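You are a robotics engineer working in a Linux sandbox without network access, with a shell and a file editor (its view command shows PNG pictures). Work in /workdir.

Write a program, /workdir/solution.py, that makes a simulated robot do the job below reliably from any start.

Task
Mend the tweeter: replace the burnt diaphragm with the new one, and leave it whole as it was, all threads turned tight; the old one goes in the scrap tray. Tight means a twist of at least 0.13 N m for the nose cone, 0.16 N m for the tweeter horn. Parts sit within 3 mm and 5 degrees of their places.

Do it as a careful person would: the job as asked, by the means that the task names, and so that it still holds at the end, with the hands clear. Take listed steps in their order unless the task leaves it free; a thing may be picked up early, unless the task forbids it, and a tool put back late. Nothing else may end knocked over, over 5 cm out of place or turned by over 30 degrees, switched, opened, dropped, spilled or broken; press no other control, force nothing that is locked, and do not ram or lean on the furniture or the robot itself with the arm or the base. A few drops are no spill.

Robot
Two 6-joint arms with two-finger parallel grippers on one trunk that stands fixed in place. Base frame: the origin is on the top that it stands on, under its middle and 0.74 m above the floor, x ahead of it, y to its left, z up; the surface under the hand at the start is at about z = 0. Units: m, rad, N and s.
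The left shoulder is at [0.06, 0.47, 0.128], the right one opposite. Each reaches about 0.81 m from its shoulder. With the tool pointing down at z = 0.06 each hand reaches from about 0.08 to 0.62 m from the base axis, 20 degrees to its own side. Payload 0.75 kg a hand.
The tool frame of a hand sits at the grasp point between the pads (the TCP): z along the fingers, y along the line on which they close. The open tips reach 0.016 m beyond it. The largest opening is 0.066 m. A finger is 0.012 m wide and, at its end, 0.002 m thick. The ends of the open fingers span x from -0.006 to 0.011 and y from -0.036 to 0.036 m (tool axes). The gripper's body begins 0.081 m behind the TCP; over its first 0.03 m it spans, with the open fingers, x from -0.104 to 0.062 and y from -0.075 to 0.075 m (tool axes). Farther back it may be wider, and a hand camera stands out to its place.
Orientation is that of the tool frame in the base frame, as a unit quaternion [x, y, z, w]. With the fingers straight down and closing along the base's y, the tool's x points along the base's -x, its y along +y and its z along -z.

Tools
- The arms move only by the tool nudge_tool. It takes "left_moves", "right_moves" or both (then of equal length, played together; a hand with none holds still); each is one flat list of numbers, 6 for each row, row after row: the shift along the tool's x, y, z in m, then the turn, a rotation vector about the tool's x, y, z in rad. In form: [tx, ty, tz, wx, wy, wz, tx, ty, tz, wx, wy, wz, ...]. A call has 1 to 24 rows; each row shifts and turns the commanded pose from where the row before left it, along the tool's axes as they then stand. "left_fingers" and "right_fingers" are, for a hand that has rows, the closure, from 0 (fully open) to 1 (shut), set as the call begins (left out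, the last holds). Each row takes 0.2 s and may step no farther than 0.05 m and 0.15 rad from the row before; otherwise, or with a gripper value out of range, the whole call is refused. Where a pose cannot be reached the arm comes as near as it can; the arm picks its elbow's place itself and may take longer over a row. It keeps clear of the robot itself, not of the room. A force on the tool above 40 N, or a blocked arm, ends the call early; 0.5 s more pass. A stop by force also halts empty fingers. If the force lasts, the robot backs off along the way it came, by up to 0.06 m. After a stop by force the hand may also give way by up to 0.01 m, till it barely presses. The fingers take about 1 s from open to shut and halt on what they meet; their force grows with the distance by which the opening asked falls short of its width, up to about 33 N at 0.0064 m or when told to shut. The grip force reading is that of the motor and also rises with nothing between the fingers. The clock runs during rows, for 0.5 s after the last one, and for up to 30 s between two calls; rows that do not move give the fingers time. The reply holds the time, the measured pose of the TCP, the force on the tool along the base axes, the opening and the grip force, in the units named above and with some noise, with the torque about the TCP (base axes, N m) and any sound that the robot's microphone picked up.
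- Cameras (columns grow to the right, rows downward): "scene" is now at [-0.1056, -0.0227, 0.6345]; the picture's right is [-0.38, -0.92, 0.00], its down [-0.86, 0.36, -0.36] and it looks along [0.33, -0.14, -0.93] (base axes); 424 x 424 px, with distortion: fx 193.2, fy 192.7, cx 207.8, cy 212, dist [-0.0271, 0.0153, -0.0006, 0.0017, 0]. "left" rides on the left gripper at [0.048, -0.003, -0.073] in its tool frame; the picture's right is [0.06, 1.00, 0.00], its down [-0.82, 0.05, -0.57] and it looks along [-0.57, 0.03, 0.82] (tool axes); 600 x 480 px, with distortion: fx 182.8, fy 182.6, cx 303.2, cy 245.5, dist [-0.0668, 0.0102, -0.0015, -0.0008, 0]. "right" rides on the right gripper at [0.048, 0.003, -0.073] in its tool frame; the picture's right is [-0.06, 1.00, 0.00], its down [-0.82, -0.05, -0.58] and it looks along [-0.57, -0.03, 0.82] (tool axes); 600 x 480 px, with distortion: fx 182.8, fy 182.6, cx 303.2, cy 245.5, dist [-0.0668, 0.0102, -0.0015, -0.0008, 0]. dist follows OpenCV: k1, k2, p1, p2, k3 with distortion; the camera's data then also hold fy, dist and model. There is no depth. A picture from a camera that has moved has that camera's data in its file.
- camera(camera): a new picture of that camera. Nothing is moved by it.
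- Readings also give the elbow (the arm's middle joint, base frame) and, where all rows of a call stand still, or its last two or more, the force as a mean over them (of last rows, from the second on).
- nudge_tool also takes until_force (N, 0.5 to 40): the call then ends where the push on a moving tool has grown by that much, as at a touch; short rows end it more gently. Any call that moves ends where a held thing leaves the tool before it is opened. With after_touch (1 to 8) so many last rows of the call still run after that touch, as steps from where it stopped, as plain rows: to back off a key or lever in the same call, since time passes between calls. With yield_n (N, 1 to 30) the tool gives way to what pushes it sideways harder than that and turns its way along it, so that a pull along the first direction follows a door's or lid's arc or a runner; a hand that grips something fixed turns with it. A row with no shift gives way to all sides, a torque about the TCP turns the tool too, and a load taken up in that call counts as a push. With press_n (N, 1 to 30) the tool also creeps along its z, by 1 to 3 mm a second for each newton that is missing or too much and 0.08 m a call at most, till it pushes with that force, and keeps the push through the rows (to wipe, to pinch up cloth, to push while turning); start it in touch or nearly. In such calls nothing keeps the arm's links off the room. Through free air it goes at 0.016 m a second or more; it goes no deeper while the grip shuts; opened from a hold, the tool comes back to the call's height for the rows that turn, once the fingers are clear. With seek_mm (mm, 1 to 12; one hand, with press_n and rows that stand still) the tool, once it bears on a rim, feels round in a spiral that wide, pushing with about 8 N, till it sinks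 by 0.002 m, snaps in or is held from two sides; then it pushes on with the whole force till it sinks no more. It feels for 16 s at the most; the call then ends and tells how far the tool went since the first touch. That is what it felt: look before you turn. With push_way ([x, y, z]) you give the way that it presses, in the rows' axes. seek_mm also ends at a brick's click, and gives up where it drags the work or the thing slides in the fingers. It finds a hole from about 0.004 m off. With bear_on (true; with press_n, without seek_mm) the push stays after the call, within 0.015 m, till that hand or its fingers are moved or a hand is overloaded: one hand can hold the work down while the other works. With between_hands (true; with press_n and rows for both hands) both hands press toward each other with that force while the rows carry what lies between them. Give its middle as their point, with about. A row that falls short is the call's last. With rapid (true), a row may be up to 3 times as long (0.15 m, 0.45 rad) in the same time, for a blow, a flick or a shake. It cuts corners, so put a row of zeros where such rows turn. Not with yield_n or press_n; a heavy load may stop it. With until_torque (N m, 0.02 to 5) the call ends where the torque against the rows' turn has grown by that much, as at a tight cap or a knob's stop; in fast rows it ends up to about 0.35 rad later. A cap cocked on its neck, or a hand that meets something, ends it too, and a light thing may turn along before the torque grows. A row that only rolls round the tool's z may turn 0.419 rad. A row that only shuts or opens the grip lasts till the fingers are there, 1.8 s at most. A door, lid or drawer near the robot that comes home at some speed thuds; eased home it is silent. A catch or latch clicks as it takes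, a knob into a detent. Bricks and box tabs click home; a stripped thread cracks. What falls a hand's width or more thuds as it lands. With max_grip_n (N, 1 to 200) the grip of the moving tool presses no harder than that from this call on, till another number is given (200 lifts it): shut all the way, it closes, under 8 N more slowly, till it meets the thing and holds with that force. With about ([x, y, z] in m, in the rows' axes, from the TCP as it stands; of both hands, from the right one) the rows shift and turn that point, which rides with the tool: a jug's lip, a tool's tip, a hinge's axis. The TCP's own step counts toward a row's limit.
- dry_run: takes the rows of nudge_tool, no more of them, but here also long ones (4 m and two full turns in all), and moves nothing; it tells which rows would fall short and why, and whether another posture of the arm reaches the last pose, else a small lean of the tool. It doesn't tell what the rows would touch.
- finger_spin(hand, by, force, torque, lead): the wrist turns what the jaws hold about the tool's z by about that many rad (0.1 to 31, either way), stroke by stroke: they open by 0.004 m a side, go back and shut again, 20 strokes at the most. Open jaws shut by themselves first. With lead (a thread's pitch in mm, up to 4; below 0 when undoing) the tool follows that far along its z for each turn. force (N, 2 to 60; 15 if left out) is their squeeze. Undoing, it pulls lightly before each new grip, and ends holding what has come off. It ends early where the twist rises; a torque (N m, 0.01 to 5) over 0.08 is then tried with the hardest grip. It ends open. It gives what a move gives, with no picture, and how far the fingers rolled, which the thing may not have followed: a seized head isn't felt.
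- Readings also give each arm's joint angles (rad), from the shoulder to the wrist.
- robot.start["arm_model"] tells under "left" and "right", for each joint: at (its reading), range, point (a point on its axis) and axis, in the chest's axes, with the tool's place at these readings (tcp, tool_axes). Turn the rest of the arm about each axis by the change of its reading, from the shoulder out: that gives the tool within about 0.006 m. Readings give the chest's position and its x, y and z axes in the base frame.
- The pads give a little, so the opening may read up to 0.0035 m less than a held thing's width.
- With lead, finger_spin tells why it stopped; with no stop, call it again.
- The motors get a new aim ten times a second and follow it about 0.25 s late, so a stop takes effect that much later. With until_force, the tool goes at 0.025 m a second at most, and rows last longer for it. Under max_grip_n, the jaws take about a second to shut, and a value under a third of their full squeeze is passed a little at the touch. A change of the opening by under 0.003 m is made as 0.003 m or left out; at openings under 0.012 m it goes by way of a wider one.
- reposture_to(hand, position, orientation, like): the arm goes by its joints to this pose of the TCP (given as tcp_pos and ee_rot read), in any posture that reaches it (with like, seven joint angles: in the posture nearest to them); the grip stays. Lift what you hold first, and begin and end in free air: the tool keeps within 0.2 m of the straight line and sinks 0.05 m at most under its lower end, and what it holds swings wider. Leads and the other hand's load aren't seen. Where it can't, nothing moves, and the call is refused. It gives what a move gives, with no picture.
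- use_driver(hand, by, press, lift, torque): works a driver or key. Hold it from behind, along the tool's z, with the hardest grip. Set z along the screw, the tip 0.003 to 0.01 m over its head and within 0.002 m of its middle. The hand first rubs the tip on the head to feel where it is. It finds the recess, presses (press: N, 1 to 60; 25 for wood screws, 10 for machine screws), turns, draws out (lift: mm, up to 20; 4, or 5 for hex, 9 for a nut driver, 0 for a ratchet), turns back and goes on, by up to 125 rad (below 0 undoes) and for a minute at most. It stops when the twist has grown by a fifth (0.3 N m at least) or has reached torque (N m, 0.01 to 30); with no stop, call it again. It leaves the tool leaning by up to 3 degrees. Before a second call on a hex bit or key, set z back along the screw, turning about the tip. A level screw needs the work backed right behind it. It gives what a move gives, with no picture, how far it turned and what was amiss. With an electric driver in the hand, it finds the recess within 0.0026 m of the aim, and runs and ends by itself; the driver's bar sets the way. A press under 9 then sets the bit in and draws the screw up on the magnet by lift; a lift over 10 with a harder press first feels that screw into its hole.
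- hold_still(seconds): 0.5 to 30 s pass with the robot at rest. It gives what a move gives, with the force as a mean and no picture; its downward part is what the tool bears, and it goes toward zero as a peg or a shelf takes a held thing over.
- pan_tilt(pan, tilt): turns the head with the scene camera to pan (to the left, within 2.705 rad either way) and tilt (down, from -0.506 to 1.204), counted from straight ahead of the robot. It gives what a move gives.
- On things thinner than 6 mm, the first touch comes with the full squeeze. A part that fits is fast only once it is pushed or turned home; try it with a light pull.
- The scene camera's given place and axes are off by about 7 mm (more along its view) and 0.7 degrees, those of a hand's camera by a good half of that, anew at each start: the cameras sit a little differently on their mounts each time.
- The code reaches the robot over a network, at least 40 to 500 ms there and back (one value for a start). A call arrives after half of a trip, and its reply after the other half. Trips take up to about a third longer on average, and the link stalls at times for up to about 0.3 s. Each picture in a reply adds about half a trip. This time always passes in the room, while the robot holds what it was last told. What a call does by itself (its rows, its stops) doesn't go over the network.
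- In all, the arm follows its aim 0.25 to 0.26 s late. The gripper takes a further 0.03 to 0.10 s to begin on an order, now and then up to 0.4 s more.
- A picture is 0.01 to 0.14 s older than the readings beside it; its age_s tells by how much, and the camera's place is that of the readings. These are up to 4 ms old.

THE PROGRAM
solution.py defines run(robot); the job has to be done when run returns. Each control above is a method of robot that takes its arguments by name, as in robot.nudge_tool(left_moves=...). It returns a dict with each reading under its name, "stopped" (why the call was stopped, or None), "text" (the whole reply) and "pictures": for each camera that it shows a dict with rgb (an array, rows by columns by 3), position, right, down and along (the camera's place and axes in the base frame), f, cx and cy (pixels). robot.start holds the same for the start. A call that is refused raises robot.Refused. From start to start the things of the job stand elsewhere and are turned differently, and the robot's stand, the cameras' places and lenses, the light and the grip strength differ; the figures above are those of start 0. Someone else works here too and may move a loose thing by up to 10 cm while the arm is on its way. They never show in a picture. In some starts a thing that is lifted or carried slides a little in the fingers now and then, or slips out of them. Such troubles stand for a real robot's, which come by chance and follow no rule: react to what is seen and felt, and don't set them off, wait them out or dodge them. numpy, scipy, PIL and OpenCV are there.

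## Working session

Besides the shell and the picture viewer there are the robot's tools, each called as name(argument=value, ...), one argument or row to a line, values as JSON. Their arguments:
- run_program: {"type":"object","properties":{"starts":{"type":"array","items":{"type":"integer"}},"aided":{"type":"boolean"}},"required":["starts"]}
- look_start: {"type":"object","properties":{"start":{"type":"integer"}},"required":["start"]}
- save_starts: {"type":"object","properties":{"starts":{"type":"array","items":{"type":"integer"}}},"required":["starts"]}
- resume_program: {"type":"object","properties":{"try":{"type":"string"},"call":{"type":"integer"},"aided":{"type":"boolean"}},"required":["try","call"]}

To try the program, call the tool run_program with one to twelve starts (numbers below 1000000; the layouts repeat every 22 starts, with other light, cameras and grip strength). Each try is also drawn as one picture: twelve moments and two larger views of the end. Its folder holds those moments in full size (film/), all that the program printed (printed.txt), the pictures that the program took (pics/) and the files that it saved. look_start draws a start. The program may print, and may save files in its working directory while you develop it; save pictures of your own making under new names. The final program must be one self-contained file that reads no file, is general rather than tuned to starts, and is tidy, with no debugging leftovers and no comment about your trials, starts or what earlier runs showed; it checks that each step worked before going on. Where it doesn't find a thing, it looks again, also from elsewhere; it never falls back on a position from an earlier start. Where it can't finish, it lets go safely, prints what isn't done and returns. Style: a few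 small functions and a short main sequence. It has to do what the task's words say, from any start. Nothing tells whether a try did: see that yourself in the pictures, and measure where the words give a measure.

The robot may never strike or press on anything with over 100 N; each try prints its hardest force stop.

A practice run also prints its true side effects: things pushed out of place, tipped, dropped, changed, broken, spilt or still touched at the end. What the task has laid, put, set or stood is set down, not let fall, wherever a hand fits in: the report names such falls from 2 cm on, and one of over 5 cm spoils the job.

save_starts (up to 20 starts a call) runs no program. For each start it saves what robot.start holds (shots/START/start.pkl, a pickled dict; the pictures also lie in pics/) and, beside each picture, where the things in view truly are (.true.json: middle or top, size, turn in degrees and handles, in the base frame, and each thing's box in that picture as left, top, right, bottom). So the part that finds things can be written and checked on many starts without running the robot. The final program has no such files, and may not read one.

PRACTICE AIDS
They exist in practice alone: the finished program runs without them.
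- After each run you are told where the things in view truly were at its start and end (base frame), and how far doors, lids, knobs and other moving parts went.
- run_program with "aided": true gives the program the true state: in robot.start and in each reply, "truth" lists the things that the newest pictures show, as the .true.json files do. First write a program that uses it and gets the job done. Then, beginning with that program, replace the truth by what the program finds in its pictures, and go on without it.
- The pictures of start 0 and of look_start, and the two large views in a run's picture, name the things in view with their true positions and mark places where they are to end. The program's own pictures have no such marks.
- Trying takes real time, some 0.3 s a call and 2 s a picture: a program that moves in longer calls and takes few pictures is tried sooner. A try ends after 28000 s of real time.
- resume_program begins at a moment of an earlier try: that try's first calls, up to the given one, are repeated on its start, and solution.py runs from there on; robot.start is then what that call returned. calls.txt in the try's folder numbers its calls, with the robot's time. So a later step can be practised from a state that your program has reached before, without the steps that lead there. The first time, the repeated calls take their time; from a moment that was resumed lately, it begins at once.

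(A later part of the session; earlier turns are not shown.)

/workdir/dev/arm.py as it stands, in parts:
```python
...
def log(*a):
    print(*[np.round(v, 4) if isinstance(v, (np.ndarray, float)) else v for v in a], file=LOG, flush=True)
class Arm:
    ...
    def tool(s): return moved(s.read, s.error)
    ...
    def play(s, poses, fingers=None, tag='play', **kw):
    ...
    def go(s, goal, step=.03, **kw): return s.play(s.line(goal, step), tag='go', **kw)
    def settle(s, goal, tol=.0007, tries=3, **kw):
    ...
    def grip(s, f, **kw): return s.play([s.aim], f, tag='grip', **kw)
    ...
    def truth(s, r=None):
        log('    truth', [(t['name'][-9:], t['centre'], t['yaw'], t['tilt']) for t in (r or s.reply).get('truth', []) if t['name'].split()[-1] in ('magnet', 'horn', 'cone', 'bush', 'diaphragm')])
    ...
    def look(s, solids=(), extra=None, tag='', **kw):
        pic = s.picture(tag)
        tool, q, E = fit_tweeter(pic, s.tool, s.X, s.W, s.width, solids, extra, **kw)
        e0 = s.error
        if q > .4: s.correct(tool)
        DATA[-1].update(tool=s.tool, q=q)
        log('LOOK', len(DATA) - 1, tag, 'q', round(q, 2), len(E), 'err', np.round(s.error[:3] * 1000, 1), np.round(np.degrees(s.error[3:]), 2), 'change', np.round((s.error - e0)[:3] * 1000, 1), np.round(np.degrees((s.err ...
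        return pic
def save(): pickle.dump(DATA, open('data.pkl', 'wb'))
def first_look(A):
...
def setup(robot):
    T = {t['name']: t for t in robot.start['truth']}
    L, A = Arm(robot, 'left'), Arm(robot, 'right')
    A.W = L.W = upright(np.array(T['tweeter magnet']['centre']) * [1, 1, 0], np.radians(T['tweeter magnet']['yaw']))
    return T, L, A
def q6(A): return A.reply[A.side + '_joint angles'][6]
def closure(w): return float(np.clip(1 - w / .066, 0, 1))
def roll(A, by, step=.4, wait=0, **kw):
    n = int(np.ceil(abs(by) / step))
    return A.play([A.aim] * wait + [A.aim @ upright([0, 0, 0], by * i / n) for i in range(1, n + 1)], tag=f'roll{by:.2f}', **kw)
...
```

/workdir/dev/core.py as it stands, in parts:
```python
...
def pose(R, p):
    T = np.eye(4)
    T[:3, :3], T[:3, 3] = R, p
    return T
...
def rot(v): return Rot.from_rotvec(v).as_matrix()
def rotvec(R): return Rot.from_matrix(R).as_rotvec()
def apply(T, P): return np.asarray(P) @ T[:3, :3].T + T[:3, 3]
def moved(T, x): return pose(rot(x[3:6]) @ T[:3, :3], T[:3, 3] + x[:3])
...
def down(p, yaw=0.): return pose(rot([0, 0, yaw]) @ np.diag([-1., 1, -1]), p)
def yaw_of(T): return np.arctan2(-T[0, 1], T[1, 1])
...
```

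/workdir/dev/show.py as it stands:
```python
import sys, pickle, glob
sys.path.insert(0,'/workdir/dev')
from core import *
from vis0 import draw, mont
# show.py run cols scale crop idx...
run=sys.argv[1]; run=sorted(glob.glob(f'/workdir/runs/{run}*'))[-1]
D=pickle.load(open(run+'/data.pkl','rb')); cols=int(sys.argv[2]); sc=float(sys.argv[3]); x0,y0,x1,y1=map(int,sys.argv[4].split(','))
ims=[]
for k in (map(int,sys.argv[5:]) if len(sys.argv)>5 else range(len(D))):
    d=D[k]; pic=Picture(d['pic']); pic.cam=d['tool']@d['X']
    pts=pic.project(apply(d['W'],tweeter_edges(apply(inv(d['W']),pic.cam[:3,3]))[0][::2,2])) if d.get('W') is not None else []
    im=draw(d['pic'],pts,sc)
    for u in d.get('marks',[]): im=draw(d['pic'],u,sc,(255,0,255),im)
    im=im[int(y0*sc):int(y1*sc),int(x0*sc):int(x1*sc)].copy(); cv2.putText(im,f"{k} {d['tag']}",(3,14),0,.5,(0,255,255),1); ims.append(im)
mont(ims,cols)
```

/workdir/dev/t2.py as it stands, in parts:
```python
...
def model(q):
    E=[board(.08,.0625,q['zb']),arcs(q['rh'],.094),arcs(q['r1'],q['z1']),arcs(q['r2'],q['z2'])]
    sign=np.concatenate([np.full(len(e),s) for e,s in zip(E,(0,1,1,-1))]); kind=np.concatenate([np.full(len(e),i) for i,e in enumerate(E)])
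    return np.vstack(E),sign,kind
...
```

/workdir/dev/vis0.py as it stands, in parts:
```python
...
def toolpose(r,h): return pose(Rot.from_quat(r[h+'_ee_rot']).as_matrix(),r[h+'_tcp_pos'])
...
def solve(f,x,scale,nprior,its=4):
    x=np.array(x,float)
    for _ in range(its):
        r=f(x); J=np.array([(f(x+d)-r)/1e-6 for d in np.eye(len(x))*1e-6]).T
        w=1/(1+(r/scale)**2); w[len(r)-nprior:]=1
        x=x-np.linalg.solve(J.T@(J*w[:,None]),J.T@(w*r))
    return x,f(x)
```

```bash
cd /workdir; cat $(ls -d runs/* | tail -1)/log.txt | sed "s/('diaphragm', [^)]*), //"
```

```text
#go t2.2 l p [112.2 348.9 237.8] lag [ 1.2 -3.1 -2.2] tilt [ 0.2 -0.3] yaw 0 F [3.0, -3.8, 2.2] Tz 0.05 w 66.1 0.0 
#go t4.4 r p [-2.000e-01 -3.600e+00  2.183e+02] lag [-0.2 -3.6 -1.7] tilt [ 0.6 -0.5] yaw 0 F [-1.3, -7.6, -2.9] Tz 0.01 w 66.1 0.1 
#play t5.3 r p [ 1.000e-01 -3.100e+00  2.183e+02] lag [ 0.1 -3.1 -1.7] tilt [ 0.7 -0.3] yaw 0 F [-1.4, -7.3, -3.4] Tz 0.04 w 66.1 0.1 
mount [ 3.029   2.1646 -6.927  -2.5108 -1.1707  3.0085] 0.9914
#settle t9.3 r p [  1.2  -0.2 161.9] lag [ 1.2 -0.2 -3.1] tilt [ 0.6 -0.5] yaw 0 F [0.4, 4.0, 0.1] Tz -0.02 w 66.1 0.0 
LOOK 1  q 0.93 117 err [ 1.4  1.9 -1.8] [ 0.15 -1.5   0.74] change [ 1.4  1.9 -1.8] [ 0.15 -1.5   0.74] at [  2.9   1.4 159.9]
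#settle t13.3 r p [ -0.5  -0.  127.3] lag [-0.5 -0.  -2.7] tilt [ 0.1 -0.4] yaw 0 F [-0.2, 3.4, 0.5] Tz 0.0 w 66.1 0.1 
LOOK 2  q 0.91 107 err [ 1.4  1.6 -2.2] [ 0.11 -1.34  0.93] change [-0.  -0.3 -0.4] [-0.04  0.15  0.19] at [ -0.3  -0.3 126.8]
#settle t17.2 r p [ 0.1  1.1 83.3] lag [0.1 1.1 1.3] tilt [-0.   0.2] yaw 0 F [0.3, 3.8, -0.1] Tz -0.02 w 66.1 0.0 
every row is in reach
#roll1.45 t18.7 r p [-0.2  1.  83.4] lag [-0.3 -0.1  0.1] tilt [-0.2  0.1] yaw -83 F [-0.1, 3.6, -0.1] Tz 0.03 w 66.1 0.1 
#settle t22.2 r p [ 0.5 -0.3 81.9] lag [ 0.5 -0.3 -0.1] tilt [-0.2  0.1] yaw -83 F [0.1, 4.9, 0.3] Tz 0.05 w 66.1 0.1 
LOOK 3 stroke q 0.81 64 err [ 0.8  3.3 -2.7] [-0.29 -1.91  1.05] change [-0.6  1.7 -0.5] [-0.4  -0.56  0.12] at [-0.1  0.1 81.3]
#grip t23.9 r p [-0.1  1.2 81.4] lag [ 0.  -0.2  0. ] tilt [ 0.5 -0.4] yaw -83 F [0.0, -1.3, -0.5] Tz 0.05 w 55.7 13.5 
#roll-5.69 t27.5 r p [-0.7  1.1 82.8] lag [-0.6 -0.3  1.4] tilt [ 0.3 -0.3] yaw -118 F [0.9, 2.6, 1.7] Tz -0.1 w 55.7 13.7 
    truth [('er magnet', [0.139, -0.022, 0.037], -78.0, 0), ('rass bush', [0.139, -0.022, 0.06], -78.0, 0), ('nose cone', [0.139, -0.022, 0.082], -78.0, 0), ('eter horn', [0.139, -0.022, 0.069], -113.0, 0), ('diaphragm', [0.139, -0.022, 0.047], -78.0, 0)]
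#shift[0, 0, 0.008] t28.5 r p [-1.4 -2.7 83. ] lag [-1.3 -4.1 -6.4] tilt [ 0.1 -1.5] yaw -117 F [-1.4, -6.1, -10.6] Tz -0.12 w 55.7 13.6 
    truth [('er magnet', [0.138, -0.026, 0.037], -79.0, 0), ('rass bush', [0.138, -0.026, 0.06], -79.0, 0), ('nose cone', [0.138, -0.026, 0.082], -79.0, 0), ('eter horn', [0.138, -0.026, 0.069], -113.0, 0), ('diaphragm', [0.138, -0.026, 0.048], -79.0, 0)]
#shift[0, 0, -0.008] t29.5 r p [-1.2 -2.8 83. ] lag [-1.1 -4.2  1.6] tilt [ 0.1 -1.5] yaw -117 F [0.4, -4.8, 4.4] Tz -0.01 w 55.7 13.1 
#roll5.69 t33.9 r p [-0.4  1.8 83.2] lag [-0.3  0.4  1.8] tilt [ 0.4 -0.3] yaw -82 F [-0.7, 0.4, 0.2] Tz 0.03 w 65.5 0.0 
#settle t37.4 r p [-0.6  0.2 83. ] lag [-0.6  0.2  1. ] tilt [0.3 0.2] yaw -82 F [1.4, 2.7, 0.1] Tz -0.01 w 65.5 0.0 
LOOK 4 stroke q 0.79 63 err [ 1.3  7.7 -2.6] [-0.33 -1.95  1.47] change [0.5 4.4 0. ] [-0.04 -0.04  0.42] at [-0.   3.4 83.1]
#grip t39.1 r p [-0.7  4.5 83.3] lag [-0.6 -0.1  0.2] tilt [0.3 0. ] yaw -82 F [0.1, 3.1, 0.5] Tz 0.01 w 55.2 13.3 
#roll-5.68 t42.7 r p [ 0.5  3.7 83.6] lag [ 0.6 -0.9  0.5] tilt [ 0.3 -0. ] yaw -117 F [-0.4, 0.6, 0.9] Tz -0.08 w 54.9 12.3 
    truth [('er magnet', [0.139, -0.026, 0.037], -79.0, 0), ('rass bush', [0.139, -0.026, 0.06], -79.0, 0), ('nose cone', [0.139, -0.026, 0.082], -79.0, 0), ('eter horn', [0.139, -0.026, 0.07], -151.0, 0), ('diaphragm', [0.139, -0.026, 0.047], -79.0, 0)]
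#shift[0, 0, 0.008] t43.7 r p [ 0.   0.4 83.9] lag [ 0.1 -4.2 -7.2] tilt [-0. -1.] yaw -117 F [-0.6, -6.0, -10.1] Tz -0.08 w 54.9 12.5 
    truth [('er magnet', [0.138, -0.03, 0.037], -79.0, 0), ('rass bush', [0.138, -0.03, 0.06], -79.0, 0), ('nose cone', [0.138, -0.03, 0.082], -79.0, 0), ('eter horn', [0.138, -0.03, 0.07], -151.0, 0), ('diaphragm', [0.138, -0.03, 0.048], -79.0, 0)]
#shift[0, 0, -0.008] t44.7 r p [-0.1  0.3 83.8] lag [ 0.  -4.3  0.7] tilt [ 0.  -1.1] yaw -117 F [-0.3, -4.2, 3.9] Tz -0.02 w 54.9 11.9 
#roll5.70 t49.3 r p [ 1.9  3.4 83.6] lag [ 2.  -1.2  0.5] tilt [ 0.2 -0.1] yaw -83 F [0.7, -0.2, 0.1] Tz 0.08 w 65.8 0.1 
#settle t52.9 r p [-0.1 -0.7 81.3] lag [-0.1 -0.7 -0.7] tilt [-0.2 -0.3] yaw -83 F [0.7, 2.5, -0.8] Tz 0.02 w 65.8 0.1 
LOOK 5 stroke q 0.82 62 err [ 2.2 11.  -2.6] [-0.46 -1.94  1.96] change [0.9 3.3 0.1] [-0.13  0.01  0.49] at [ 1.   1.6 81.1]
#grip t54.4 r p [-0.1  2.7 81.1] lag [-0.9  0.1 -0.2] tilt [-0.3 -0.5] yaw -82 F [-0.3, -1.8, 0.5] Tz -0.03 w 56.0 12.6 
#roll-5.69 t58.0 r p [ 0.2  2.5 81.5] lag [-0.6 -0.1  0.2] tilt [-0.3 -0.5] yaw -117 F [-1.3, 0.0, 0.4] Tz -0.11 w 56.0 13.0 
    truth [('er magnet', [0.138, -0.03, 0.037], -79.0, 0), ('rass bush', [0.138, -0.03, 0.06], -79.0, 0), ('nose cone', [0.138, -0.03, 0.082], -79.0, 0), ('eter horn', [0.138, -0.03, 0.071], 84.0, 0), ('diaphragm', [0.138, -0.03, 0.047], -79.0, 0)]
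#shift[0, 0, 0.008] t59.0 r p [-0.3 -1.6 81.6] lag [-1.1 -4.2 -7.7] tilt [-0.5 -1.7] yaw -117 F [-2.1, -9.0, -9.1] Tz -0.1 w 56.0 13.4 
    truth [('er magnet', [0.137, -0.034, 0.037], -79.0, 0), ('rass bush', [0.137, -0.034, 0.06], -79.0, 0), ('nose cone', [0.137, -0.034, 0.082], -79.0, 0), ('eter horn', [0.137, -0.034, 0.071], 85.0, 0), ('diaphragm', [0.137, -0.034, 0.047], -79.0, 0)]
#shift[0, 0, -0.008] t59.9 r p [-0.4 -1.7 81.6] lag [-1.2 -4.3  0.3] tilt [-0.5 -1.7] yaw -117 F [-1.1, -4.6, 4.5] Tz -0.07 w 55.7 12.3 
#roll5.70 t64.4 r p [ 1.9  2.9 82. ] lag [1.1 0.3 0.7] tilt [-0.3 -0.2] yaw -82 F [0.5, 2.0, -0.3] Tz 0.12 w 65.8 0.0 
#settle t68.0 r p [-0.   0.7 81.6] lag [-0.   0.7 -0.4] tilt [-0.1  0.1] yaw -82 F [1.2, 2.0, -0.2] Tz 0.01 w 65.8 0.1 
LOOK 6 stroke q 0.82 61 err [ 2.6 15.4 -2.7] [-0.43 -1.95  1.62] change [ 0.5  4.4 -0.1] [ 0.03 -0.   -0.35] at [ 0.4  3.9 81.5]
#grip t69.5 r p [ 0.   4.9 81.4] lag [-0.4 -0.2 -0.1] tilt [-0.2  0.1] yaw -83 F [-0.9, -2.5, -1.0] Tz -0.1 w 55.2 12.3 
#roll-5.69 t73.0 r p [ 1.3  3.7 82.2] lag [ 0.9 -1.4  0.7] tilt [-0.2 -0.2] yaw -118 F [0.2, 0.7, -0.6] Tz -0.05 w 55.2 12.7 
    truth [('er magnet', [0.137, -0.034, 0.037], -79.0, 0), ('nose cone', [0.137, -0.034, 0.082], -79.0, 0), ('eter horn', [0.138, -0.034, 0.072], 25.0, 1), ('diaphragm', [0.137, -0.034, 0.047], -79.0, 0)]
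#shift[0, 0, 0.008] t74.0 r p [ 0.9  2.5 82.7] lag [ 0.5 -2.6 -6.8] tilt [-0.2 -0.6] yaw -117 F [-0.1, 0.8, -6.0] Tz -0.02 w 55.2 12.2 
    truth [('er magnet', [0.137, -0.034, 0.037], -79.0, 0), ('nose cone', [0.137, -0.034, 0.082], -79.0, 0), ('eter horn', [0.138, -0.035, 0.072], 25.0, 1), ('diaphragm', [0.137, -0.034, 0.047], -79.0, 0)]
LOOK 7 off q 0.88 58 err [ 3.7 15.3 -2.8] [-0.54 -1.57  1.57] change [ 1.1 -0.  -0.1] [-0.1   0.37 -0.05] at [ 1.7  1.3 82.6]
#shift[0, 0, 0.012] t75.3 r p [ 1.4  0.  92.6] lag [-0.1 -5.  -8.8] tilt [-0.8 -1.2] yaw -117 F [-0.9, 0.4, -5.5] Tz -0.05 w 54.9 13.0 
LOOK 8 up q 0.9 62 err [ 3.8 15.2 -2.7] [-0.55 -1.63  1.55] change [ 0.1 -0.1  0.1] [-0.01 -0.05 -0.01] at [ 1.2 -1.3 92.5]
    truth [('er magnet', [0.137, -0.034, 0.037], -79.0, 0), ('nose cone', [0.137, -0.034, 0.082], -79.0, 0), ('eter horn', [0.137, -0.037, 0.082], 25.0, 2), ('diaphragm', [0.137, -0.034, 0.047], -79.0, 0)]
```

```bash
cd /workdir/dev; cat > t5.py <<'EOF'
from core import *
import pickle
from vis0 import toolpose
def jac(m,q):
    R=np.eye(3); p=np.zeros(3); ax=[];pt=[]
    for j in (0,1,3,4,5,6):
        a=R@np.array(m['axis'][j]); o=R@np.array(m['point'][j])+p; ax.append(a); pt.append(o)
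        Rj=rot(a*(q[j]-m['at'][j])); R=Rj@R; p=Rj@(p-o)+o
    t=R@np.array(m['tcp'])+p
    return np.array([np.r_[np.cross(a,t-o),a] for a,o in zip(ax,pt)]).T
if __name__=='__main__':
  for s in (0,5):
    d=pickle.load(open(f'/workdir/runs/005_start{s}/data_right.pkl','rb')); m=d['start']['arm_model']['right']; qp=None
    print('start',s)
    for tag,cp,cq,r in d['log']:
        q=np.array(r['right_joint angles']); J=jac(m,q); T=toolpose(r,'right'); Rc=Rot.from_quat(cq).as_matrix()
        e=np.r_[cp-T[:3,3],np.cross(T[:3,2],Rc[:,2])]
        lag=np.linalg.solve(J,e); tau=J.T@np.r_[r['right_contact_force'],r['right_wrist_torque']]
        dq=(q-qp)[[0,1,3,4,5]] if qp is not None else np.zeros(5); qp=q
        if abs(dq).max()>.002 : print(tag[:2],'dq',np.round(dq*1000).astype(int),'lag',np.round(lag[:5]*1000,1),'tau',np.round(tau[:5],2))
EOF
python3 t5.py | awk 'NR<200' | cut -c1-120 | sed 's/  */ /g'
```

```text
start 0
go dq [ 0 21 195 -1 -234] lag [-2.5 5.4 0.1 11. -6.7] tau [-0.02 -1.08 -1.01 0.01 0.02]
go dq [ 0 0 6 0 -7] lag [-3.3 3.9 -5.3 11.1 0.2] tau [-0.25 -0.51 -1.34 -0.17 -0.54]
go dq [0 0 0 0 5] lag [-3. 4.8 -7.8 10.2 -2.6] tau [-0.06 -0.26 0.33 -0.05 0.27]
go dq [ 0 7 -1 -2 -3] lag [-3.6 -2.7 -5.8 12.2 -0.1] tau [0.05 0.34 0.84 0.16 0.46]
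go dq [ 2 1 -2 2 0] lag [-3.3 -2.6 -5.2 10.9 1.9] tau [ 0.2 -0.02 0.58 0.23 0.49]
go dq [-2 0 -2 0 3] lag [-3.5 -4.6 -3. 11.9 -3.7] tau [0.1 0.41 1.25 0.08 0.72]
go dq [ 2 0 -2 0 2] lag [-3.5 -4.8 -1.7 12.2 -4.9] tau [-0.28 0.06 0.83 -0.16 0.44]
go dq [-2 0 0 3 -2] lag [-2.1 -4.2 -2. 7.9 -3.8] tau [-0.05 -0.07 0.63 -0.15 0.42]
go dq [-3 0 0 2 0] lag [ 0.7 -5.4 -0.2 8.6 -3.3] tau [-0.15 0.08 0.6 0.03 0.34]
go dq [ -68 145 -115 -2 -22] lag [-54.3 -81.2 99.6 7.2 -35.5] tau [0.3 0.76 2.39 0.22 1.38]
go dq [ 143 -209 274 2 -67] lag [ 37. 50.7 -77.9 7.9 15.3] tau [-0.32 -0.18 -2.01 -0.21 -1.17]
go dq [ 38 206 -268 0 62] lag [-75.6 51.4 -85.5 4.8 23. ] tau [0.26 0.69 2.51 0.02 1.34]
go dq [-262 -210 265 4 -55] lag [ 85.6 -100.5 110.9 5.1 -23.1] tau [ 0.11 0.01 -1.69 0.08 -1.05]
go dq [-207 -56 169 1 -116] lag [ 163. -220.3 243.9 2.1 -33.3] tau [ 0.01 -0.29 -2.1 0.01 -1.08]
go dq [ 347 133 -258 0 125] lag [ 9.2 5.2 -20.4 3.2 7.5] tau [0.14 0.61 2.37 0.04 1.19]
go dq [-47 -35 16 100 -45] lag [ 35.4 -41.5 32.5 -53.5 -54.3] tau [ 0.08 -0.15 -2.29 0.18 -1.36]
go dq [ 101 74 -102 -196 166] lag [-27.8 31.4 -50.7 68.9 50.4] tau [0.27 0.37 2.06 0.25 1.12]
go dq [-80 17 -22 161 28] lag [-25. -36.2 37.3 51. -66.2] tau [-0.12 0.58 2.2 -0.15 1.1 ]
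go dq [ 70 -100 134 -147 -217] lag [ 31.4 22.5 -44. -41.1 73.6] tau [ 0.19 0.17 -1.45 -0.03 -1.02]
go dq [-51 62 -89 75 108] lag [-10. -13.7 7.8 9.3 -0. ] tau [0.07 0.68 2.14 0.1 1.04]
go dq [ 9 0 10 4 0] lag [ 7.3 -21.6 9.1 6.1 -2.8] tau [-0.13 -0.16 -2.36 -0.15 -1.54]
di dq [ 7 -13 11 -2 2] lag [ 1.4 -9.4 -1.9 7.6 -3.1] tau [ 0. 0.59 0.5 0.01 -0.09]
go dq [ 9 -14 21 0 -5] lag [ 19.3 -3.8 -10.8 7.3 -2.5] tau [ 0.11 0.03 -1.99 0.02 -1.31]
go dq [ -7 6 -16 0 5] lag [-1.4 -0.5 -7.8 7. -1.6] tau [0.18 0.65 2.15 0.2 1.03]
di dq [-2 12 -9 0 -2] lag [ 2. -14.3 2.6 7.6 -2.8] tau [ 0.03 0.31 -0.48 0.04 -0.49]
go dq [ 12 9 -17 0 7] lag [ -3.3 9.2 -20.3 6.9 1. ] tau [-0.42 0.63 2.54 -0.26 1.3 ]
go dq [-14 0 5 0 -1] lag [ 1.8 -21. 13.8 7.6 -7.2] tau [-0.05 -0.2 -1.92 0.1 -1.13]
di dq [ 2 -9 14 0 -4] lag [ 1.3 -12.3 0.7 7.6 -2.9] tau [-0.07 0.28 0.28 -0.01 -0.03]
go dq [-21 -12 12 0 -2] lag [ 13.4 -32.8 27.1 7.6 -11.3] tau [ 0.26 -0.45 -2.31 0.25 -1.23]
go dq [16 0 -5 0 0] lag [ 6.7 -1.4 -7.7 8.3 -2.4] tau [-0.38 0.06 1.91 -0.21 1.24]
di dq [ 1 8 -5 0 2] lag [ 4.5 -9.1 -1.1 7.7 -4. ] tau [-0.28 0.28 0.82 -0.15 0.38]
go dq [ 0 0 -16 0 30] lag [ 5. -17.9 -9.8 6.8 0.6] tau [ 0.13 1.22 0.99 0.04 -0.09]
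go dq [ 0 -1 7 0 -28] lag [ 5. -8.5 7.2 6.4 -4.2] tau [-0.19 -0.75 -1.5 -0.07 -0.57]
di dq [ 0 0 9 0 -4] lag [ 3.6 -8.5 -1.2 9.4 -3.5] tau [-0.54 0.1 -0.58 -0.29 -0.47]
go dq [ 0 1 12 0 -28] lag [ 4.5 -1.3 10.3 7.5 -9. ] tau [ 0.16 -0.76 -1.07 0.09 -0.23]
go dq [ 0 0 -5 0 28] lag [ 3.9 -9.1 -9.8 8.4 0.1] tau [-0.25 1.1 1.86 -0.1 0.58]
di dq [ 0 0 -9 0 -1] lag [ 4.3 -9. -2.3 7.1 1.4] tau [-0.03 -0.17 -0.8 0.04 -0.43]
start 5
go dq [ -2 -37 335 0 -283] lag [ -2.5 -26.2 11.3 12.4 -6.5] tau [ 0.2 -0.69 -3.13 0.07 -2.58]
go dq [ 2 -3 5 0 -7] lag [ -2. -24. 7.7 11.3 -1.2] tau [ 0.28 -0.58 -2.91 0.05 -2.44]
go dq [ 0 -2 2 0 0] lag [ -2.1 -22.5 6. 11.3 -1. ] tau [ 0.47 -0.03 -2.09 0.23 -2.01]
go dq [0 0 2 0 2] lag [ -1.5 -20. 1.6 11.3 0.8] tau [-0.07 0.56 -0.6 -0.01 -0.89]
go dq [ 0 -2 0 0 0] lag [ -1.6 -18.9 1.3 11.3 -0. ] tau [-0.2 0.2 -1.07 -0.11 -1.19]
go dq [0 0 0 0 2] lag [ -1.8 -19.1 2.7 10.6 -3.3] tau [-0.58 0.65 -0. -0.14 -0.39]
go dq [ 0 -1 0 -2 -4] lag [ -2.4 -18.1 3.7 12. -1.2] tau [ 0.32 -0.67 -1.95 0.19 -1.46]
go dq [ 0 0 -2 0 5] lag [ -2.7 -17.6 4. 13.7 -5.4] tau [-0.11 1.71 1.7 -0.02 0.62]
go dq [ 0 -2 2 2 -3] lag [ -2.3 -17.4 4.7 10.2 -2.7] tau [-0.05 -0.24 -1.07 -0.05 -0.92]
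go dq [ 0 0 0 0 -2] lag [ -2.5 -16.8 4.5 10.9 -0.9] tau [ 0.16 -0.14 -1.39 0.05 -1.24]
go dq [ 0 0 0 0 -2] lag [ -2.6 -17. 5.2 10.9 -0.6] tau [-0.09 -0.38 -1.61 -0. -1.31]
go dq [ 0 -2 0 0 4] lag [ -2.6 -14.1 0.8 11.6 -0.6] tau [ 0.26 -0.23 -1.04 0.17 -0.86]
go dq [ -53 210 -330 0 111] lag [ -38.8 -189.4 350.6 12.1 -167.6] tau [0.3 1.88 3.14 0.18 2.57]
go dq [ 98 -323 593 -2 -258] lag [ 29.4 54.7 -118.7 11.1 47.3] tau [ 0.46 -0.73 -3.02 0.05 -2.09]
go dq [ 35 310 -565 0 246] lag [ -55.3 127. -240.8 12.3 106.6] tau [-0.02 1.55 3.19 -0.02 2.74]
go dq [-176 -326 590 2 -256] lag [ 54.6 -108. 150.2 10.8 -56.9] tau [-0.5 0.09 -2.22 -0.21 -1.83]
go dq [-137 -94 244 3 -154] lag [ 117.3 -207.1 308.3 10.6 -111.4] tau [-0.11 -0.39 -2.75 -0.09 -1.81]
go dq [ 227 211 -464 -2 246] lag [ 3.1 -0.7 -1.2 7.8 -2.4] tau [-0.06 1.15 2.96 -0.02 2.06]
go dq [-31 -37 57 98 -77] lag [ 19. -64.9 79.3 -50. -82.3] tau [ 0.15 -0.16 -2.36 0.11 -1.96]
go dq [ 68 102 -199 -187 229] lag [-21.5 44.3 -82.5 66.2 72.6] tau [-0.16 2.03 3.35 0.11 2.14]
go dq [-58 24 -45 156 40] lag [ -20.8 -61.2 107.6 55.2 -108.4] tau [ 0.15 1.33 3.27 -0.09 2.54]
go dq [ 49 -145 281 -138 -305] lag [ 19.8 25.1 -72.6 -37.6 91.3] tau [ 0.48 -0.52 -2.81 0.07 -2.16]
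go dq [ -29 82 -171 61 164] lag [-14.5 -15.5 22.3 19.4 -10.7] tau [0.25 1.15 2.99 0.14 2.22]
go dq [ 0 -9 42 5 -21] lag [ 3.8 -20.1 1.7 14.1 1.4] tau [-0.14 -0.29 -2.91 -0.12 -2.55]
di dq [ 7 -8 2 2 0] lag [-2.5 -9.3 -2.9 13.9 2.2] tau [-0.26 0.29 -0.01 -0.16 -0.21]
go dq [ 5 -21 52 0 -23] lag [ 10.4 -1.4 -31.1 14.1 15.4] tau [-0.28 -0.44 -2.84 -0.17 -2.28]
go dq [ 0 5 -40 0 21] lag [ -9.2 6. -12.8 14.9 2.2] tau [0.38 1.17 2.9 0.12 2.03]
di dq [ -5 16 -14 0 4] lag [-1.9 -8.8 0.3 11.1 -0.9] tau [0.16 0.83 1. 0. 0.43]
go dq [ 8 12 -35 0 19] lag [ -6.7 21.4 -40.2 13.2 13.1] tau [-0.09 1.05 2.83 -0.1 2.11]
go dq [ -3 -2 35 0 -21] lag [ -8.5 -20.3 1.5 13.7 1.6] tau [ 0.34 -0.65 -2.61 0.11 -2.06]
di dq [ -5 -12 2 0 0] lag [-2.3 -7.4 -1.7 12.8 0.9] tau [-0.37 -0.38 -0.73 -0.18 -0.43]
go dq [-11 -11 33 0 -14] lag [ 1.8 -41.2 40.3 14.2 -16. ] tau [ 0.67 -0.78 -3.09 0.26 -2.38]
go dq [ 4 0 -23 0 12] lag [ 4.2 2.1 -10.3 13.4 2.9] tau [-0.24 1.23 2.8 -0.16 1.9 ]
di dq [ 7 13 -12 0 2] lag [ -2.5 -11.1 3. 12.8 -0.1] tau [-0.08 -0.4 -1.7 -0.06 -1.33]
go dq [ 0 0 -25 0 33] lag [ -2.9 -10.4 -6.7 13.9 -0. ] tau [-0.04 1.53 1.82 -0.03 0.85]
go dq [ 0 0 23 0 -33] lag [-2.8 -9.4 2.3 13.3 1.5] tau [ 0.41 -0.85 -2.05 0.15 -1.42]
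di dq [0 0 4 0 0] lag [ -2.3 -10.6 -0.6 11.1 1.8] tau [-0.12 0.21 0.24 -0.05 0.12]
go dq [ 0 0 20 0 -28] lag [ -2.2 -10.9 13.3 12.2 -6.3] tau [-0.44 -1.09 -1.88 -0.19 -1.1 ]
go dq [ 0 0 -13 0 28] lag [ -3.5 -10.9 -6.6 13.9 0.3] tau [-0.22 1.23 1.16 -0.07 0.38]
di dq [ 0 -2 -9 0 2] lag [-3.3 -8.9 1.2 13.9 -2.2] tau [ 0.03 0.32 -0.08 -0.02 -0.21]
```

```bash
cd /workdir; cat >> dev/core.py <<'EOF'

def jacobian(model, angles):
    T, axes, points = np.eye(4), [], []
    for j in (0, 1, 3, 4, 5, 6):
        a, o = T[:3, :3] @ model['axis'][j], apply(T, model['point'][j])
        R = rot(a * (angles[j] - model['at'][j]))
        T = pose(R, o - R @ o) @ T
        axes.append(a); points.append(o)
    return np.hstack([np.cross(axes, apply(T, model['tcp']) - np.array(points)), axes]).T
def gap(A, B): return np.r_[(B - A)[:3, 3], rotvec(B[:3, :3] @ A[:3, :3].T)]
EOF
cat > dev/e3.py <<'EOF'
def run(robot):
    T, L, A = setup(robot)
    W = A.W; c = W[:3, 3]
    L.go(down([0.25, 0.33, 0.24]))
    A.go(down(c + [0, 0, .22])); A.settle(down(c + [0, 0, .14]), tries=1)
    m = robot.start['arm_model']['right']
    J = jacobian(m, A.reply['right_joint angles'])
    home = A.aim
    out = []
    for signs in ([1, 1, 1, 1, 1, 0], [1, 1, -1, -1, 1, 0], [-1, 1, -1, 1, -1, 0]):
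        lags = []
        for sg in (1, -1):
            d = J @ (np.array(signs) * sg * .03)
            A.play([moved(A.aim, gap(A.aim, moved(home, d)) * i / 3) for i in (1, 2, 3)])
            A.play([moved(A.aim, gap(A.aim, home) * i / 3) for i in (1, 2, 3)])
            l1 = np.linalg.solve(J, gap(A.read, A.aim))
            A.play([A.aim] * 3)
            lags.append([l1, np.linalg.solve(J, gap(A.read, A.aim))])
        lags = np.array(lags)
        b = (lags[1] - lags[0]) / 2 * signs
        out.append(b[0])
        log('B', np.round(b[0, :5] * 1000, 1), 'later', np.round(b[1, :5] * 1000, 1), 'mid', np.round(lags[:, 0, :5].mean(0) * 1000, 1))
    b = np.mean(out, 0)
    for d in ([0, 0, .008], [0, 0, .008], [0, 0, -.008], [0, 0, -.008], [0, 0, .002], [.001, 0, 0], [0, .001, 0], [-.001, 0, 0], [0, -.001, 0], [.002, .002, -.002], [0, 0, -.005], [0, -.002, 0], [0, 0, -.005]):
        p0 = A.read; goal = moved(p0, np.r_[d, 0, 0, 0])
        dq = np.linalg.solve(J, gap(p0, goal)); ff = J @ (b * np.clip(dq / .001, -1, 1))
        A.play([moved(moved(p0, gap(p0, goal) * i / 2), ff) for i in (0, 1, 2)])
        log('G', d, np.round(gap(goal, A.read)[:3] * 1000, 1), np.round(np.degrees(gap(goal, A.read)[3:]), 1))
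EOF
cat dev/core.py dev/arm.py dev/e3.py > solution.py
```

```text
(no output)
```

run_program(
  starts=[0,5,15],
  aided=true,
)

```text
start 0: the program ran to its end; ended at 57 s after 34 calls; force stops 0; side effects: none; picture: runs/008_start0/film.png
truly, at the start (base frame, m): tweeter magnet middle [0.16, -0.122, 0.037], turned -87.0 degrees; new diaphragm middle [0.166, 0.067, 0.016], turned 160.0 degrees; nose cone middle [0.16, -0.122, 0.082], turned -87.0 degrees; tweeter horn middle [0.16, -0.122, 0.067], turned -87.0 degrees; burnt diaphragm middle [0.16, -0.122, 0.047], turned -87.0 degrees; scrap top [0.123, -0.292, 0.004], turned -93.0 degrees; tweeter leaflet middle [0.395, -0.11, 0.133], turned -91.0 degrees; scrap tray middle [0.123, -0.292, 0.014], turned -93.0 degrees; peg board middle [0.108, 0.173, 0.008], turned -102.0 degrees
truly, at the end (base frame, m): tweeter magnet middle [0.16, -0.122, 0.037], turned -87.0 degrees; new diaphragm middle [0.166, 0.067, 0.016], turned 160.0 degrees; nose cone middle [0.16, -0.122, 0.082], turned -87.0 degrees; tweeter horn middle [0.16, -0.122, 0.067], turned -87.0 degrees; burnt diaphragm middle [0.16, -0.122, 0.047], turned -87.0 degrees; scrap top [0.123, -0.292, 0.004], turned -93.0 degrees; scrap tray middle [0.123, -0.292, 0.014], turned -93.0 degrees; tweeter leaflet middle [0.395, -0.11, 0.133], turned -91.0 degrees; blue t-shirt middle [0.367, 0.428, 0.044], its own corners (two of the hem, then the upper outer ends) [[0.359, 0.522, 0.003], [0.386, 0.418, 0.002], [0.239, 0.509, 0.012], [0.427, 0.497, 0.001]], the middle of its top edge [0.336, 0.318, 0.005], 12% lying open; peg board middle [0.108, 0.173, 0.008], turned -102.0 degrees

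start 5: the program ran to its end; ended at 49 s after 34 calls; force stops 0; side effects: none; picture: runs/008_start5/film.png
truly, at the start (base frame, m): tweeter magnet middle [0.203, 0.024, 0.037], turned -83.0 degrees; new diaphragm middle [0.145, 0.167, 0.016], turned -131.0 degrees; nose cone middle [0.203, 0.024, 0.082], turned -83.0 degrees; tweeter horn middle [0.203, 0.024, 0.067], turned -83.0 degrees; burnt diaphragm middle [0.203, 0.024, 0.047], turned -83.0 degrees; scrap top [0.201, -0.264, 0.004], turned -74.0 degrees; tweeter leaflet middle [0.394, 0.043, 0.133], turned -89.0 degrees; scrap tray middle [0.201, -0.264, 0.014], turned -74.0 degrees; peg board middle [0.147, 0.253, 0.008], turned -74.0 degrees; blue t-shirt middle [0.368, 0.528, 0.044], its own corners (two of the hem, then the upper outer ends) [[0.36, 0.622, 0.003], [0.386, 0.518, 0.002], [0.239, 0.609, 0.012], [0.427, 0.597, 0.001]], the middle of its top edge [0.336, 0.418, 0.005], 12% lying open
truly, at the end (base frame, m): tweeter magnet middle [0.203, 0.024, 0.037], turned -83.0 degrees; new diaphragm middle [0.145, 0.167, 0.016], turned -131.0 degrees; nose cone middle [0.203, 0.024, 0.082], turned -83.0 degrees; tweeter horn middle [0.203, 0.024, 0.067], turned -83.0 degrees; burnt diaphragm middle [0.203, 0.024, 0.047], turned -83.0 degrees; scrap top [0.201, -0.264, 0.004], turned -74.0 degrees; tweeter leaflet middle [0.394, 0.043, 0.133], turned -89.0 degrees; peg board middle [0.147, 0.253, 0.008], turned -74.0 degrees; blue t-shirt middle [0.368, 0.528, 0.044], its own corners (two of the hem, then the upper outer ends) [[0.36, 0.622, 0.003], [0.386, 0.518, 0.002], [0.239, 0.609, 0.012], [0.427, 0.597, 0.001]], the middle of its top edge [0.336, 0.418,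 0.005], 12% lying open; scrap tray middle [0.201, -0.264, 0.014], turned -74.0 degrees

start 15: the program ran to its end; ended at 45 s after 34 calls; force stops 0; side effects: none; picture: runs/008_start15/film.png
truly, at the start (base frame, m): tweeter magnet middle [0.139, -0.022, 0.037], turned -78.0 degrees; new diaphragm middle [0.18, 0.228, 0.016], turned -3.0 degrees; nose cone middle [0.139, -0.022, 0.082], turned -78.0 degrees; tweeter horn middle [0.139, -0.022, 0.067], turned -78.0 degrees; scrap top [0.205, -0.218, 0.004], turned -123.0 degrees; tweeter leaflet middle [0.401, 0.068, 0.133], turned -91.0 degrees; scrap tray middle [0.205, -0.218, 0.014], turned -123.0 degrees; peg board middle [0.15, 0.223, 0.008], turned -60.0 degrees; blue t-shirt middle [0.367, 0.528, 0.044], its own corners (two of the hem, then the upper outer ends) [[0.359, 0.622, 0.003], [0.386, 0.518, 0.002], [0.239, 0.609, 0.012], [0.427, 0.597, 0.001]], the middle of its top edge [0.336, 0.418, 0.005], 12% lying open
truly, at the end (base frame, m): tweeter magnet middle [0.139, -0.022, 0.037], turned -78.0 degrees; new diaphragm middle [0.18, 0.228, 0.016], turned -3.0 degrees; nose cone middle [0.139, -0.022, 0.082], turned -78.0 degrees; tweeter horn middle [0.139, -0.022, 0.067], turned -78.0 degrees; burnt diaphragm middle [0.139, -0.022, 0.047], turned -78.0 degrees; scrap top [0.205, -0.218, 0.004], turned -123.0 degrees; scrap tray middle [0.205, -0.218, 0.014], turned -123.0 degrees; tweeter leaflet middle [0.401, 0.068, 0.133], turned -91.0 degrees; peg board middle [0.15, 0.223, 0.008], turned -60.0 degrees; blue t-shirt middle [0.367, 0.528, 0.044], its own corners (two of the hem, then the upper outer ends) [[0.359, 0.622, 0.003], [0.386, 0.518, 0.002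], [0.239, 0.609, 0.012], [0.427, 0.597, 0.001]], the middle of its top edge [0.336, 0.418, 0.005], 12% lying open
```

```bash
cd /workdir; for d in $(ls -d runs/* | tail -3); do echo $d; grep -E '^(B|G)' $d/log.txt; done
```

```text
runs/008_start0
B [ 1.9 12.4  5.6  3.8  5.9] later [ 2.2 12.4  4.   2.4  5.1] mid [ 1.4 -2.3  3.4  0.6 -3. ]
B [ 9.  10.6  9.8  4.1  2.2] later [8.1 9.5 8.  3.8 0.6] mid [ 2.2 -2.8  3.7 -0.4 -3.1]
B [4.6 7.3 5.9 2.7 7. ] later [3.6 7.1 5.7 1.6 3. ] mid [ 4.2 -0.2 -1.5 -3.   0.9]
G [0, 0, 0.008] [-0.1 -2.  -0.3] [-0.2 -0.  -0. ]
G [0, 0, 0.008] [-0.2  0.1 -0.2] [0. 0. 0.]
G [0, 0, -0.008] [ 0.7  1.7 -0.4] [0. 0. 0.]
G [0, 0, -0.008] [ 0.5  1.9 -0.2] [-0.   0.1 -0. ]
G [0, 0, 0.002] [-0.3 -0.6 -1. ] [-0.1  0.1 -0. ]
G [0.001, 0, 0] [-0.4  0.4  0.3] [-0.1 -0.1 -0.1]
G [0, 0.001, 0] [ 0.4 -0.4 -1.1] [-0.1  0.1 -0. ]
G [-0.001, 0, 0] [-0.9 -0.1  0.2] [-0.2  0.   0.1]
G [0, -0.001, 0] [-0.3  0.   0.2] [-0.2  0.1 -0. ]
G [0.002, 0.002, -0.002] [ 0.9  0.6 -0.2] [ 0.2 -0.1 -0.2]
G [0, 0, -0.005] [ 0.5  1.9 -0.1] [0. 0. 0.]
G [0, -0.002, 0] [ 1.2  1.8 -0.1] [ 0.1 -0.1 -0.2]
G [0, 0, -0.005] [ 0.6  1.3 -0.6] [0. 0. 0.]
runs/008_start15
B [ 5.  15.2  5.4  4.   3.4] later [ 4.6 12.7  5.2  2.1 -0.3] mid [-0.9 -6.2  5.9  0.5 -2.6]
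B [ 6.1 17.  17.2  1.5  9.1] later [ 5.7 16.6 16.4  0.5  8.9] mid [ 1.7 -7.4  9.1 -1.1 -7. ]
B [ 8.6 12.9  8.3  4.8  2.9] later [ 8.3 12.9  8.   4.4  1.1] mid [ 4.  -5.1  3.3 -0.8  0.7]
G [0, 0, 0.008] [-0.4  1.4  0.6] [-0.   0.1 -0. ]
G [0, 0, 0.008] [0.7 2.3 4.4] [0.2 0.  0. ]
G [0, 0, -0.008] [-0.5  0.  -5.3] [-0.1 -0.  -0. ]
G [0, 0, -0.008] [ 0.4  0.2 -3.6] [0. 0. 0.]
G [0, 0, 0.002] [0.7 0.4 1.6] [ 0.  -0.1 -0.2]
G [0.001, 0, 0] [1.9 0.9 2. ] [ 0.1  0.1 -0.5]
G [0, 0.001, 0] [ 0.  -0.1 -0.8] [-0.3  0.1 -0.1]
G [-0.001, 0, 0] [ 0.7 -1.2  0. ] [-0.3  0.   0.1]
G [0, -0.001, 0] [-0.3 -0.9  0.1] [ 0.   0.1 -0. ]
G [0.002, 0.002, -0.002] [ 2.2  1.4 -1.6] [ 0.1 -0.  -0.6]
G [0, 0, -0.005] [ 0.2  1.1 -1.9] [-0.2  0.  -0.2]
G [0, -0.002, 0] [2.  0.1 0. ] [ 0.   0.1 -0.3]
G [0, 0, -0.005] [-0.2  0.6 -3.5] [-0.1  0.1 -0. ]
runs/008_start5
B [ 3.8 13.4  6.3  4.4  1.3] later [ 4.1 11.6  5.4  2.9 -1.6] mid [ 0.7  3.  -6.5  1.1  6.9]
B [ 7.1 13.   6.6  2.8  0. ] later [ 6.7 12.1  5.2  1.9 -0.2] mid [ 0.6  4.  -8.3 -0.4  9.4]
B [ 6.  15.7 11.3  4.9 -0.1] later [ 5.4 15.3 10.4  3.7 -0.3] mid [-0.3  0.9 -1.7 -0.3  1.7]
G [0, 0, 0.008] [0.  0.3 0.9] [ 0.2 -0.1  0.1]
G [0, 0, 0.008] [-0.2 -0.1  0.1] [0. 0. 0.]
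G [0, 0, -0.008] [-0.3 -0.7 -3.4] [-0.2  0.1 -0.1]
G [0, 0, -0.008] [ 0.2 -0.2 -3.3] [0. 0. 0.]
G [0, 0, 0.002] [ 0.1 -0.2 -1.2] [0. 0. 0.]
G [0.001, 0, 0] [-0.6  1.3  0.3] [ 0.3 -0.1  0.1]
G [0, 0.001, 0] [ 0.3 -0.6  0.3] [ 0.  -0.1 -0.1]
G [-0.001, 0, 0] [0.8 0.  0.2] [0. 0. 0.]
G [0, -0.001, 0] [-0.7 -0.5  0.5] [ 0.2 -0.1  0. ]
G [0.002, 0.002, -0.002] [-1.  -0.1 -0.3] [ 0.1 -0.1  0. ]
G [0, 0, -0.005] [ 0.8 -0.4 -1.5] [-0.1 -0.  -0. ]
G [0, -0.002, 0] [-0.5  0.2  0.5] [-0.1 -0.  -0. ]
G [0, 0, -0.005] [-0.2 -0.2  0.8] [0.2 0.  0. ]
```

```bash
cd /workdir
cat >> dev/arm.py <<'EOF'
BAND = np.array([.004, .009, .006, .002, .002, 0])
def glide(A, goal, step=.004, **kw):
    J = jacobian(A.robot.start['arm_model'][A.side], A.reply[A.side + '_joint angles'])
    d = gap(A.tool, goal)
    dq, lag = np.linalg.solve(J, d), np.linalg.solve(J, gap(A.read, A.aim))
    want = np.sign(dq) * np.maximum(BAND, lag * np.sign(dq))
    k = np.clip(abs(dq) / .003, 0, 1)
    first = moved(A.read, J @ (k * want + (1 - k) * lag))
    n = int(np.ceil(np.linalg.norm(d[:3]) / step))
    return A.play([moved(first, d * i / n) for i in range(n + 1)], tag='glide', **kw)
def swing(A, xy, tol=.0004, tries=4, point=np.zeros(3)):
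    for _ in range(tries):
        e = xy - apply(A.tool, point)[:2]
        if np.linalg.norm(e) < tol: break
        A.play([moved(A.aim, np.r_[e, 0, e[1] / .2, -e[0] / .2, 0])], tag='swing')
def tz(A, name):
    return [t for t in A.reply['truth'] if t['name'] == name][0]
def strokes(A, z, dia, n, grip, solids, sign=-1):
    c = A.W[:3, 3]
    for i in range(n):
        roll(A, -sign * 2.85 - q6(A), wait=3, fingers=closure(dia + .014))
        if i == 0:
            A.settle(down(c + [0, 0, z], yaw_of(A.tool)), tol=.001, tries=2)
        A.look(solids, tag='stroke')
        swing(A, c[:2], .0006, 2)
        A.grip(1, max_grip_n=grip)
        roll(A, sign * 2.85 - q6(A)); A.truth()
def carry_to(A, spot, z, yaw, top=.15, solids=()):
    A.go(down(np.r_[A.tool[:2, 3], top], yaw_of(A.tool)), .015)
    a = q6(A); roll(A, np.clip(a + (yaw_of(A.tool) - yaw + np.pi) % (2 * np.pi) - np.pi, -2.9, 2.9) - a)
    A.look(solids, tag='carry')
    A.go(down(np.r_[spot, top], yaw))
    A.settle(down(np.r_[spot, z + .012], yaw), tol=.0015, tries=1)
    A.look(solids, tag='above')
    glide(A, down(np.r_[spot, z - .002], yaw)); A.truth()
    A.play([A.aim] * 4, closure(A.width + .016)); A.truth()
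    A.go(down(np.r_[spot, z + .04], yaw), .015); A.look(solids, tag='parked')
    A.go(down(np.r_[spot, top], yaw))
EOF
cat > dev/e4.py <<'EOF'
def run(robot):
    T, L, A = setup(robot)
    W = A.W; c = W[:3, 3]
    L.go(down([0.25, 0.33, 0.24]))
    first_look(A)
    horn = [(W, .0305, .04, .099)]
    A.settle(down(c + [0, 0, .082]), tries=1)
    strokes(A, .082, .056, 4, 15, horn)
    for i in range(3): glide(A, down(np.r_[c[:2], A.tool[2, 3] + .007], yaw_of(A.tool))); A.truth()
    A.look(horn, tag='up')
    roll(A, 1.3 - q6(A))
    carry_to(A, [.32, -.33], .082 - .045, 0, .165, horn)
    stack = [(W, .025, .04, .056), (W, .011, .04, .1)]
    A.go(down(c + [0, 0, .165]), fingers=closure(.04))
    A.settle(down(c + [0, 0, .125]), tries=1); A.look(stack, tag='cone')
    A.go(down(c + [-.05, 0, .10])); A.play([A.aim] * 2); A.look(stack, tag='cone side')
    A.go(down(c + [0, 0, .125]))
    A.settle(down(c + [0, 0, .0835]), tries=1); A.look(stack, tag='cone')
    last = 0
    for i in range(9):
        strokes(A, .0835, .02, 1, 25, stack)
        z = tz(A, 'nose cone')['centre'][2]
        if z == last and i > 2: break
        last = z
    for i in range(3): glide(A, down(np.r_[c[:2], A.tool[2, 3] + .006], yaw_of(A.tool))); A.truth()
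    A.look(stack, tag='up')
    save()
EOF
cat dev/core.py dev/arm.py dev/e4.py > solution.py
```

```text
(no output)
```

run_program(
  starts=[15],
  aided=true,
)

```text
start 15: the program ran to its end; ended at 170 s after 90 calls; force stops 0; side effects: tw bullet is still touched; picture: runs/009_start15/film.png
truly, at the start (base frame, m): tweeter magnet middle [0.139, -0.022, 0.037], turned -78.0 degrees; new diaphragm middle [0.18, 0.228, 0.016], turned -3.0 degrees; nose cone middle [0.139, -0.022, 0.082], turned -78.0 degrees; tweeter horn middle [0.139, -0.022, 0.067], turned -78.0 degrees; scrap top [0.205, -0.218, 0.004], turned -123.0 degrees; tweeter leaflet middle [0.401, 0.068, 0.133], turned -91.0 degrees; scrap tray middle [0.205, -0.218, 0.014], turned -123.0 degrees; peg board middle [0.15, 0.223, 0.008], turned -60.0 degrees; blue t-shirt middle [0.367, 0.528, 0.044], its own corners (two of the hem, then the upper outer ends) [[0.359, 0.622, 0.003], [0.386, 0.518, 0.002], [0.239, 0.609, 0.012], [0.427, 0.597, 0.001]], the middle of its top edge [0.336, 0.418, 0.005], 12% lying open
truly, at the end (base frame, m): tweeter magnet middle [0.137, -0.032, 0.04], turned -77.0 degrees; new diaphragm middle [0.18, 0.228, 0.016], turned -3.0 degrees; brass bush middle [0.137, -0.032, 0.064], turned -77.0 degrees; nose cone middle [0.137, -0.032, 0.089], turned 132.0 degrees; tweeter horn middle [0.312, -0.336, 0.027], turned -100.0 degrees; burnt diaphragm middle [0.137, -0.032, 0.051], turned -77.0 degrees; scrap top [0.205, -0.218, 0.004], turned -123.0 degrees; scrap tray middle [0.205, -0.218, 0.014], turned -123.0 degrees; peg board middle [0.15, 0.223, 0.008], turned -60.0 degrees; tweeter leaflet middle [0.401, 0.068, 0.133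], turned -91.0 degrees; blue t-shirt middle [0.367, 0.528, 0.044], its own corners (two of the hem, then the upper outer ends) [[0.359, 0.622, 0.003], [0.386, 0.518, 0.002], [0.239, 0.609, 0.012], [0.427, 0.597, 0.001]], the middle of its top edge [0.336, 0.418, 0.005], 12% lying open
```

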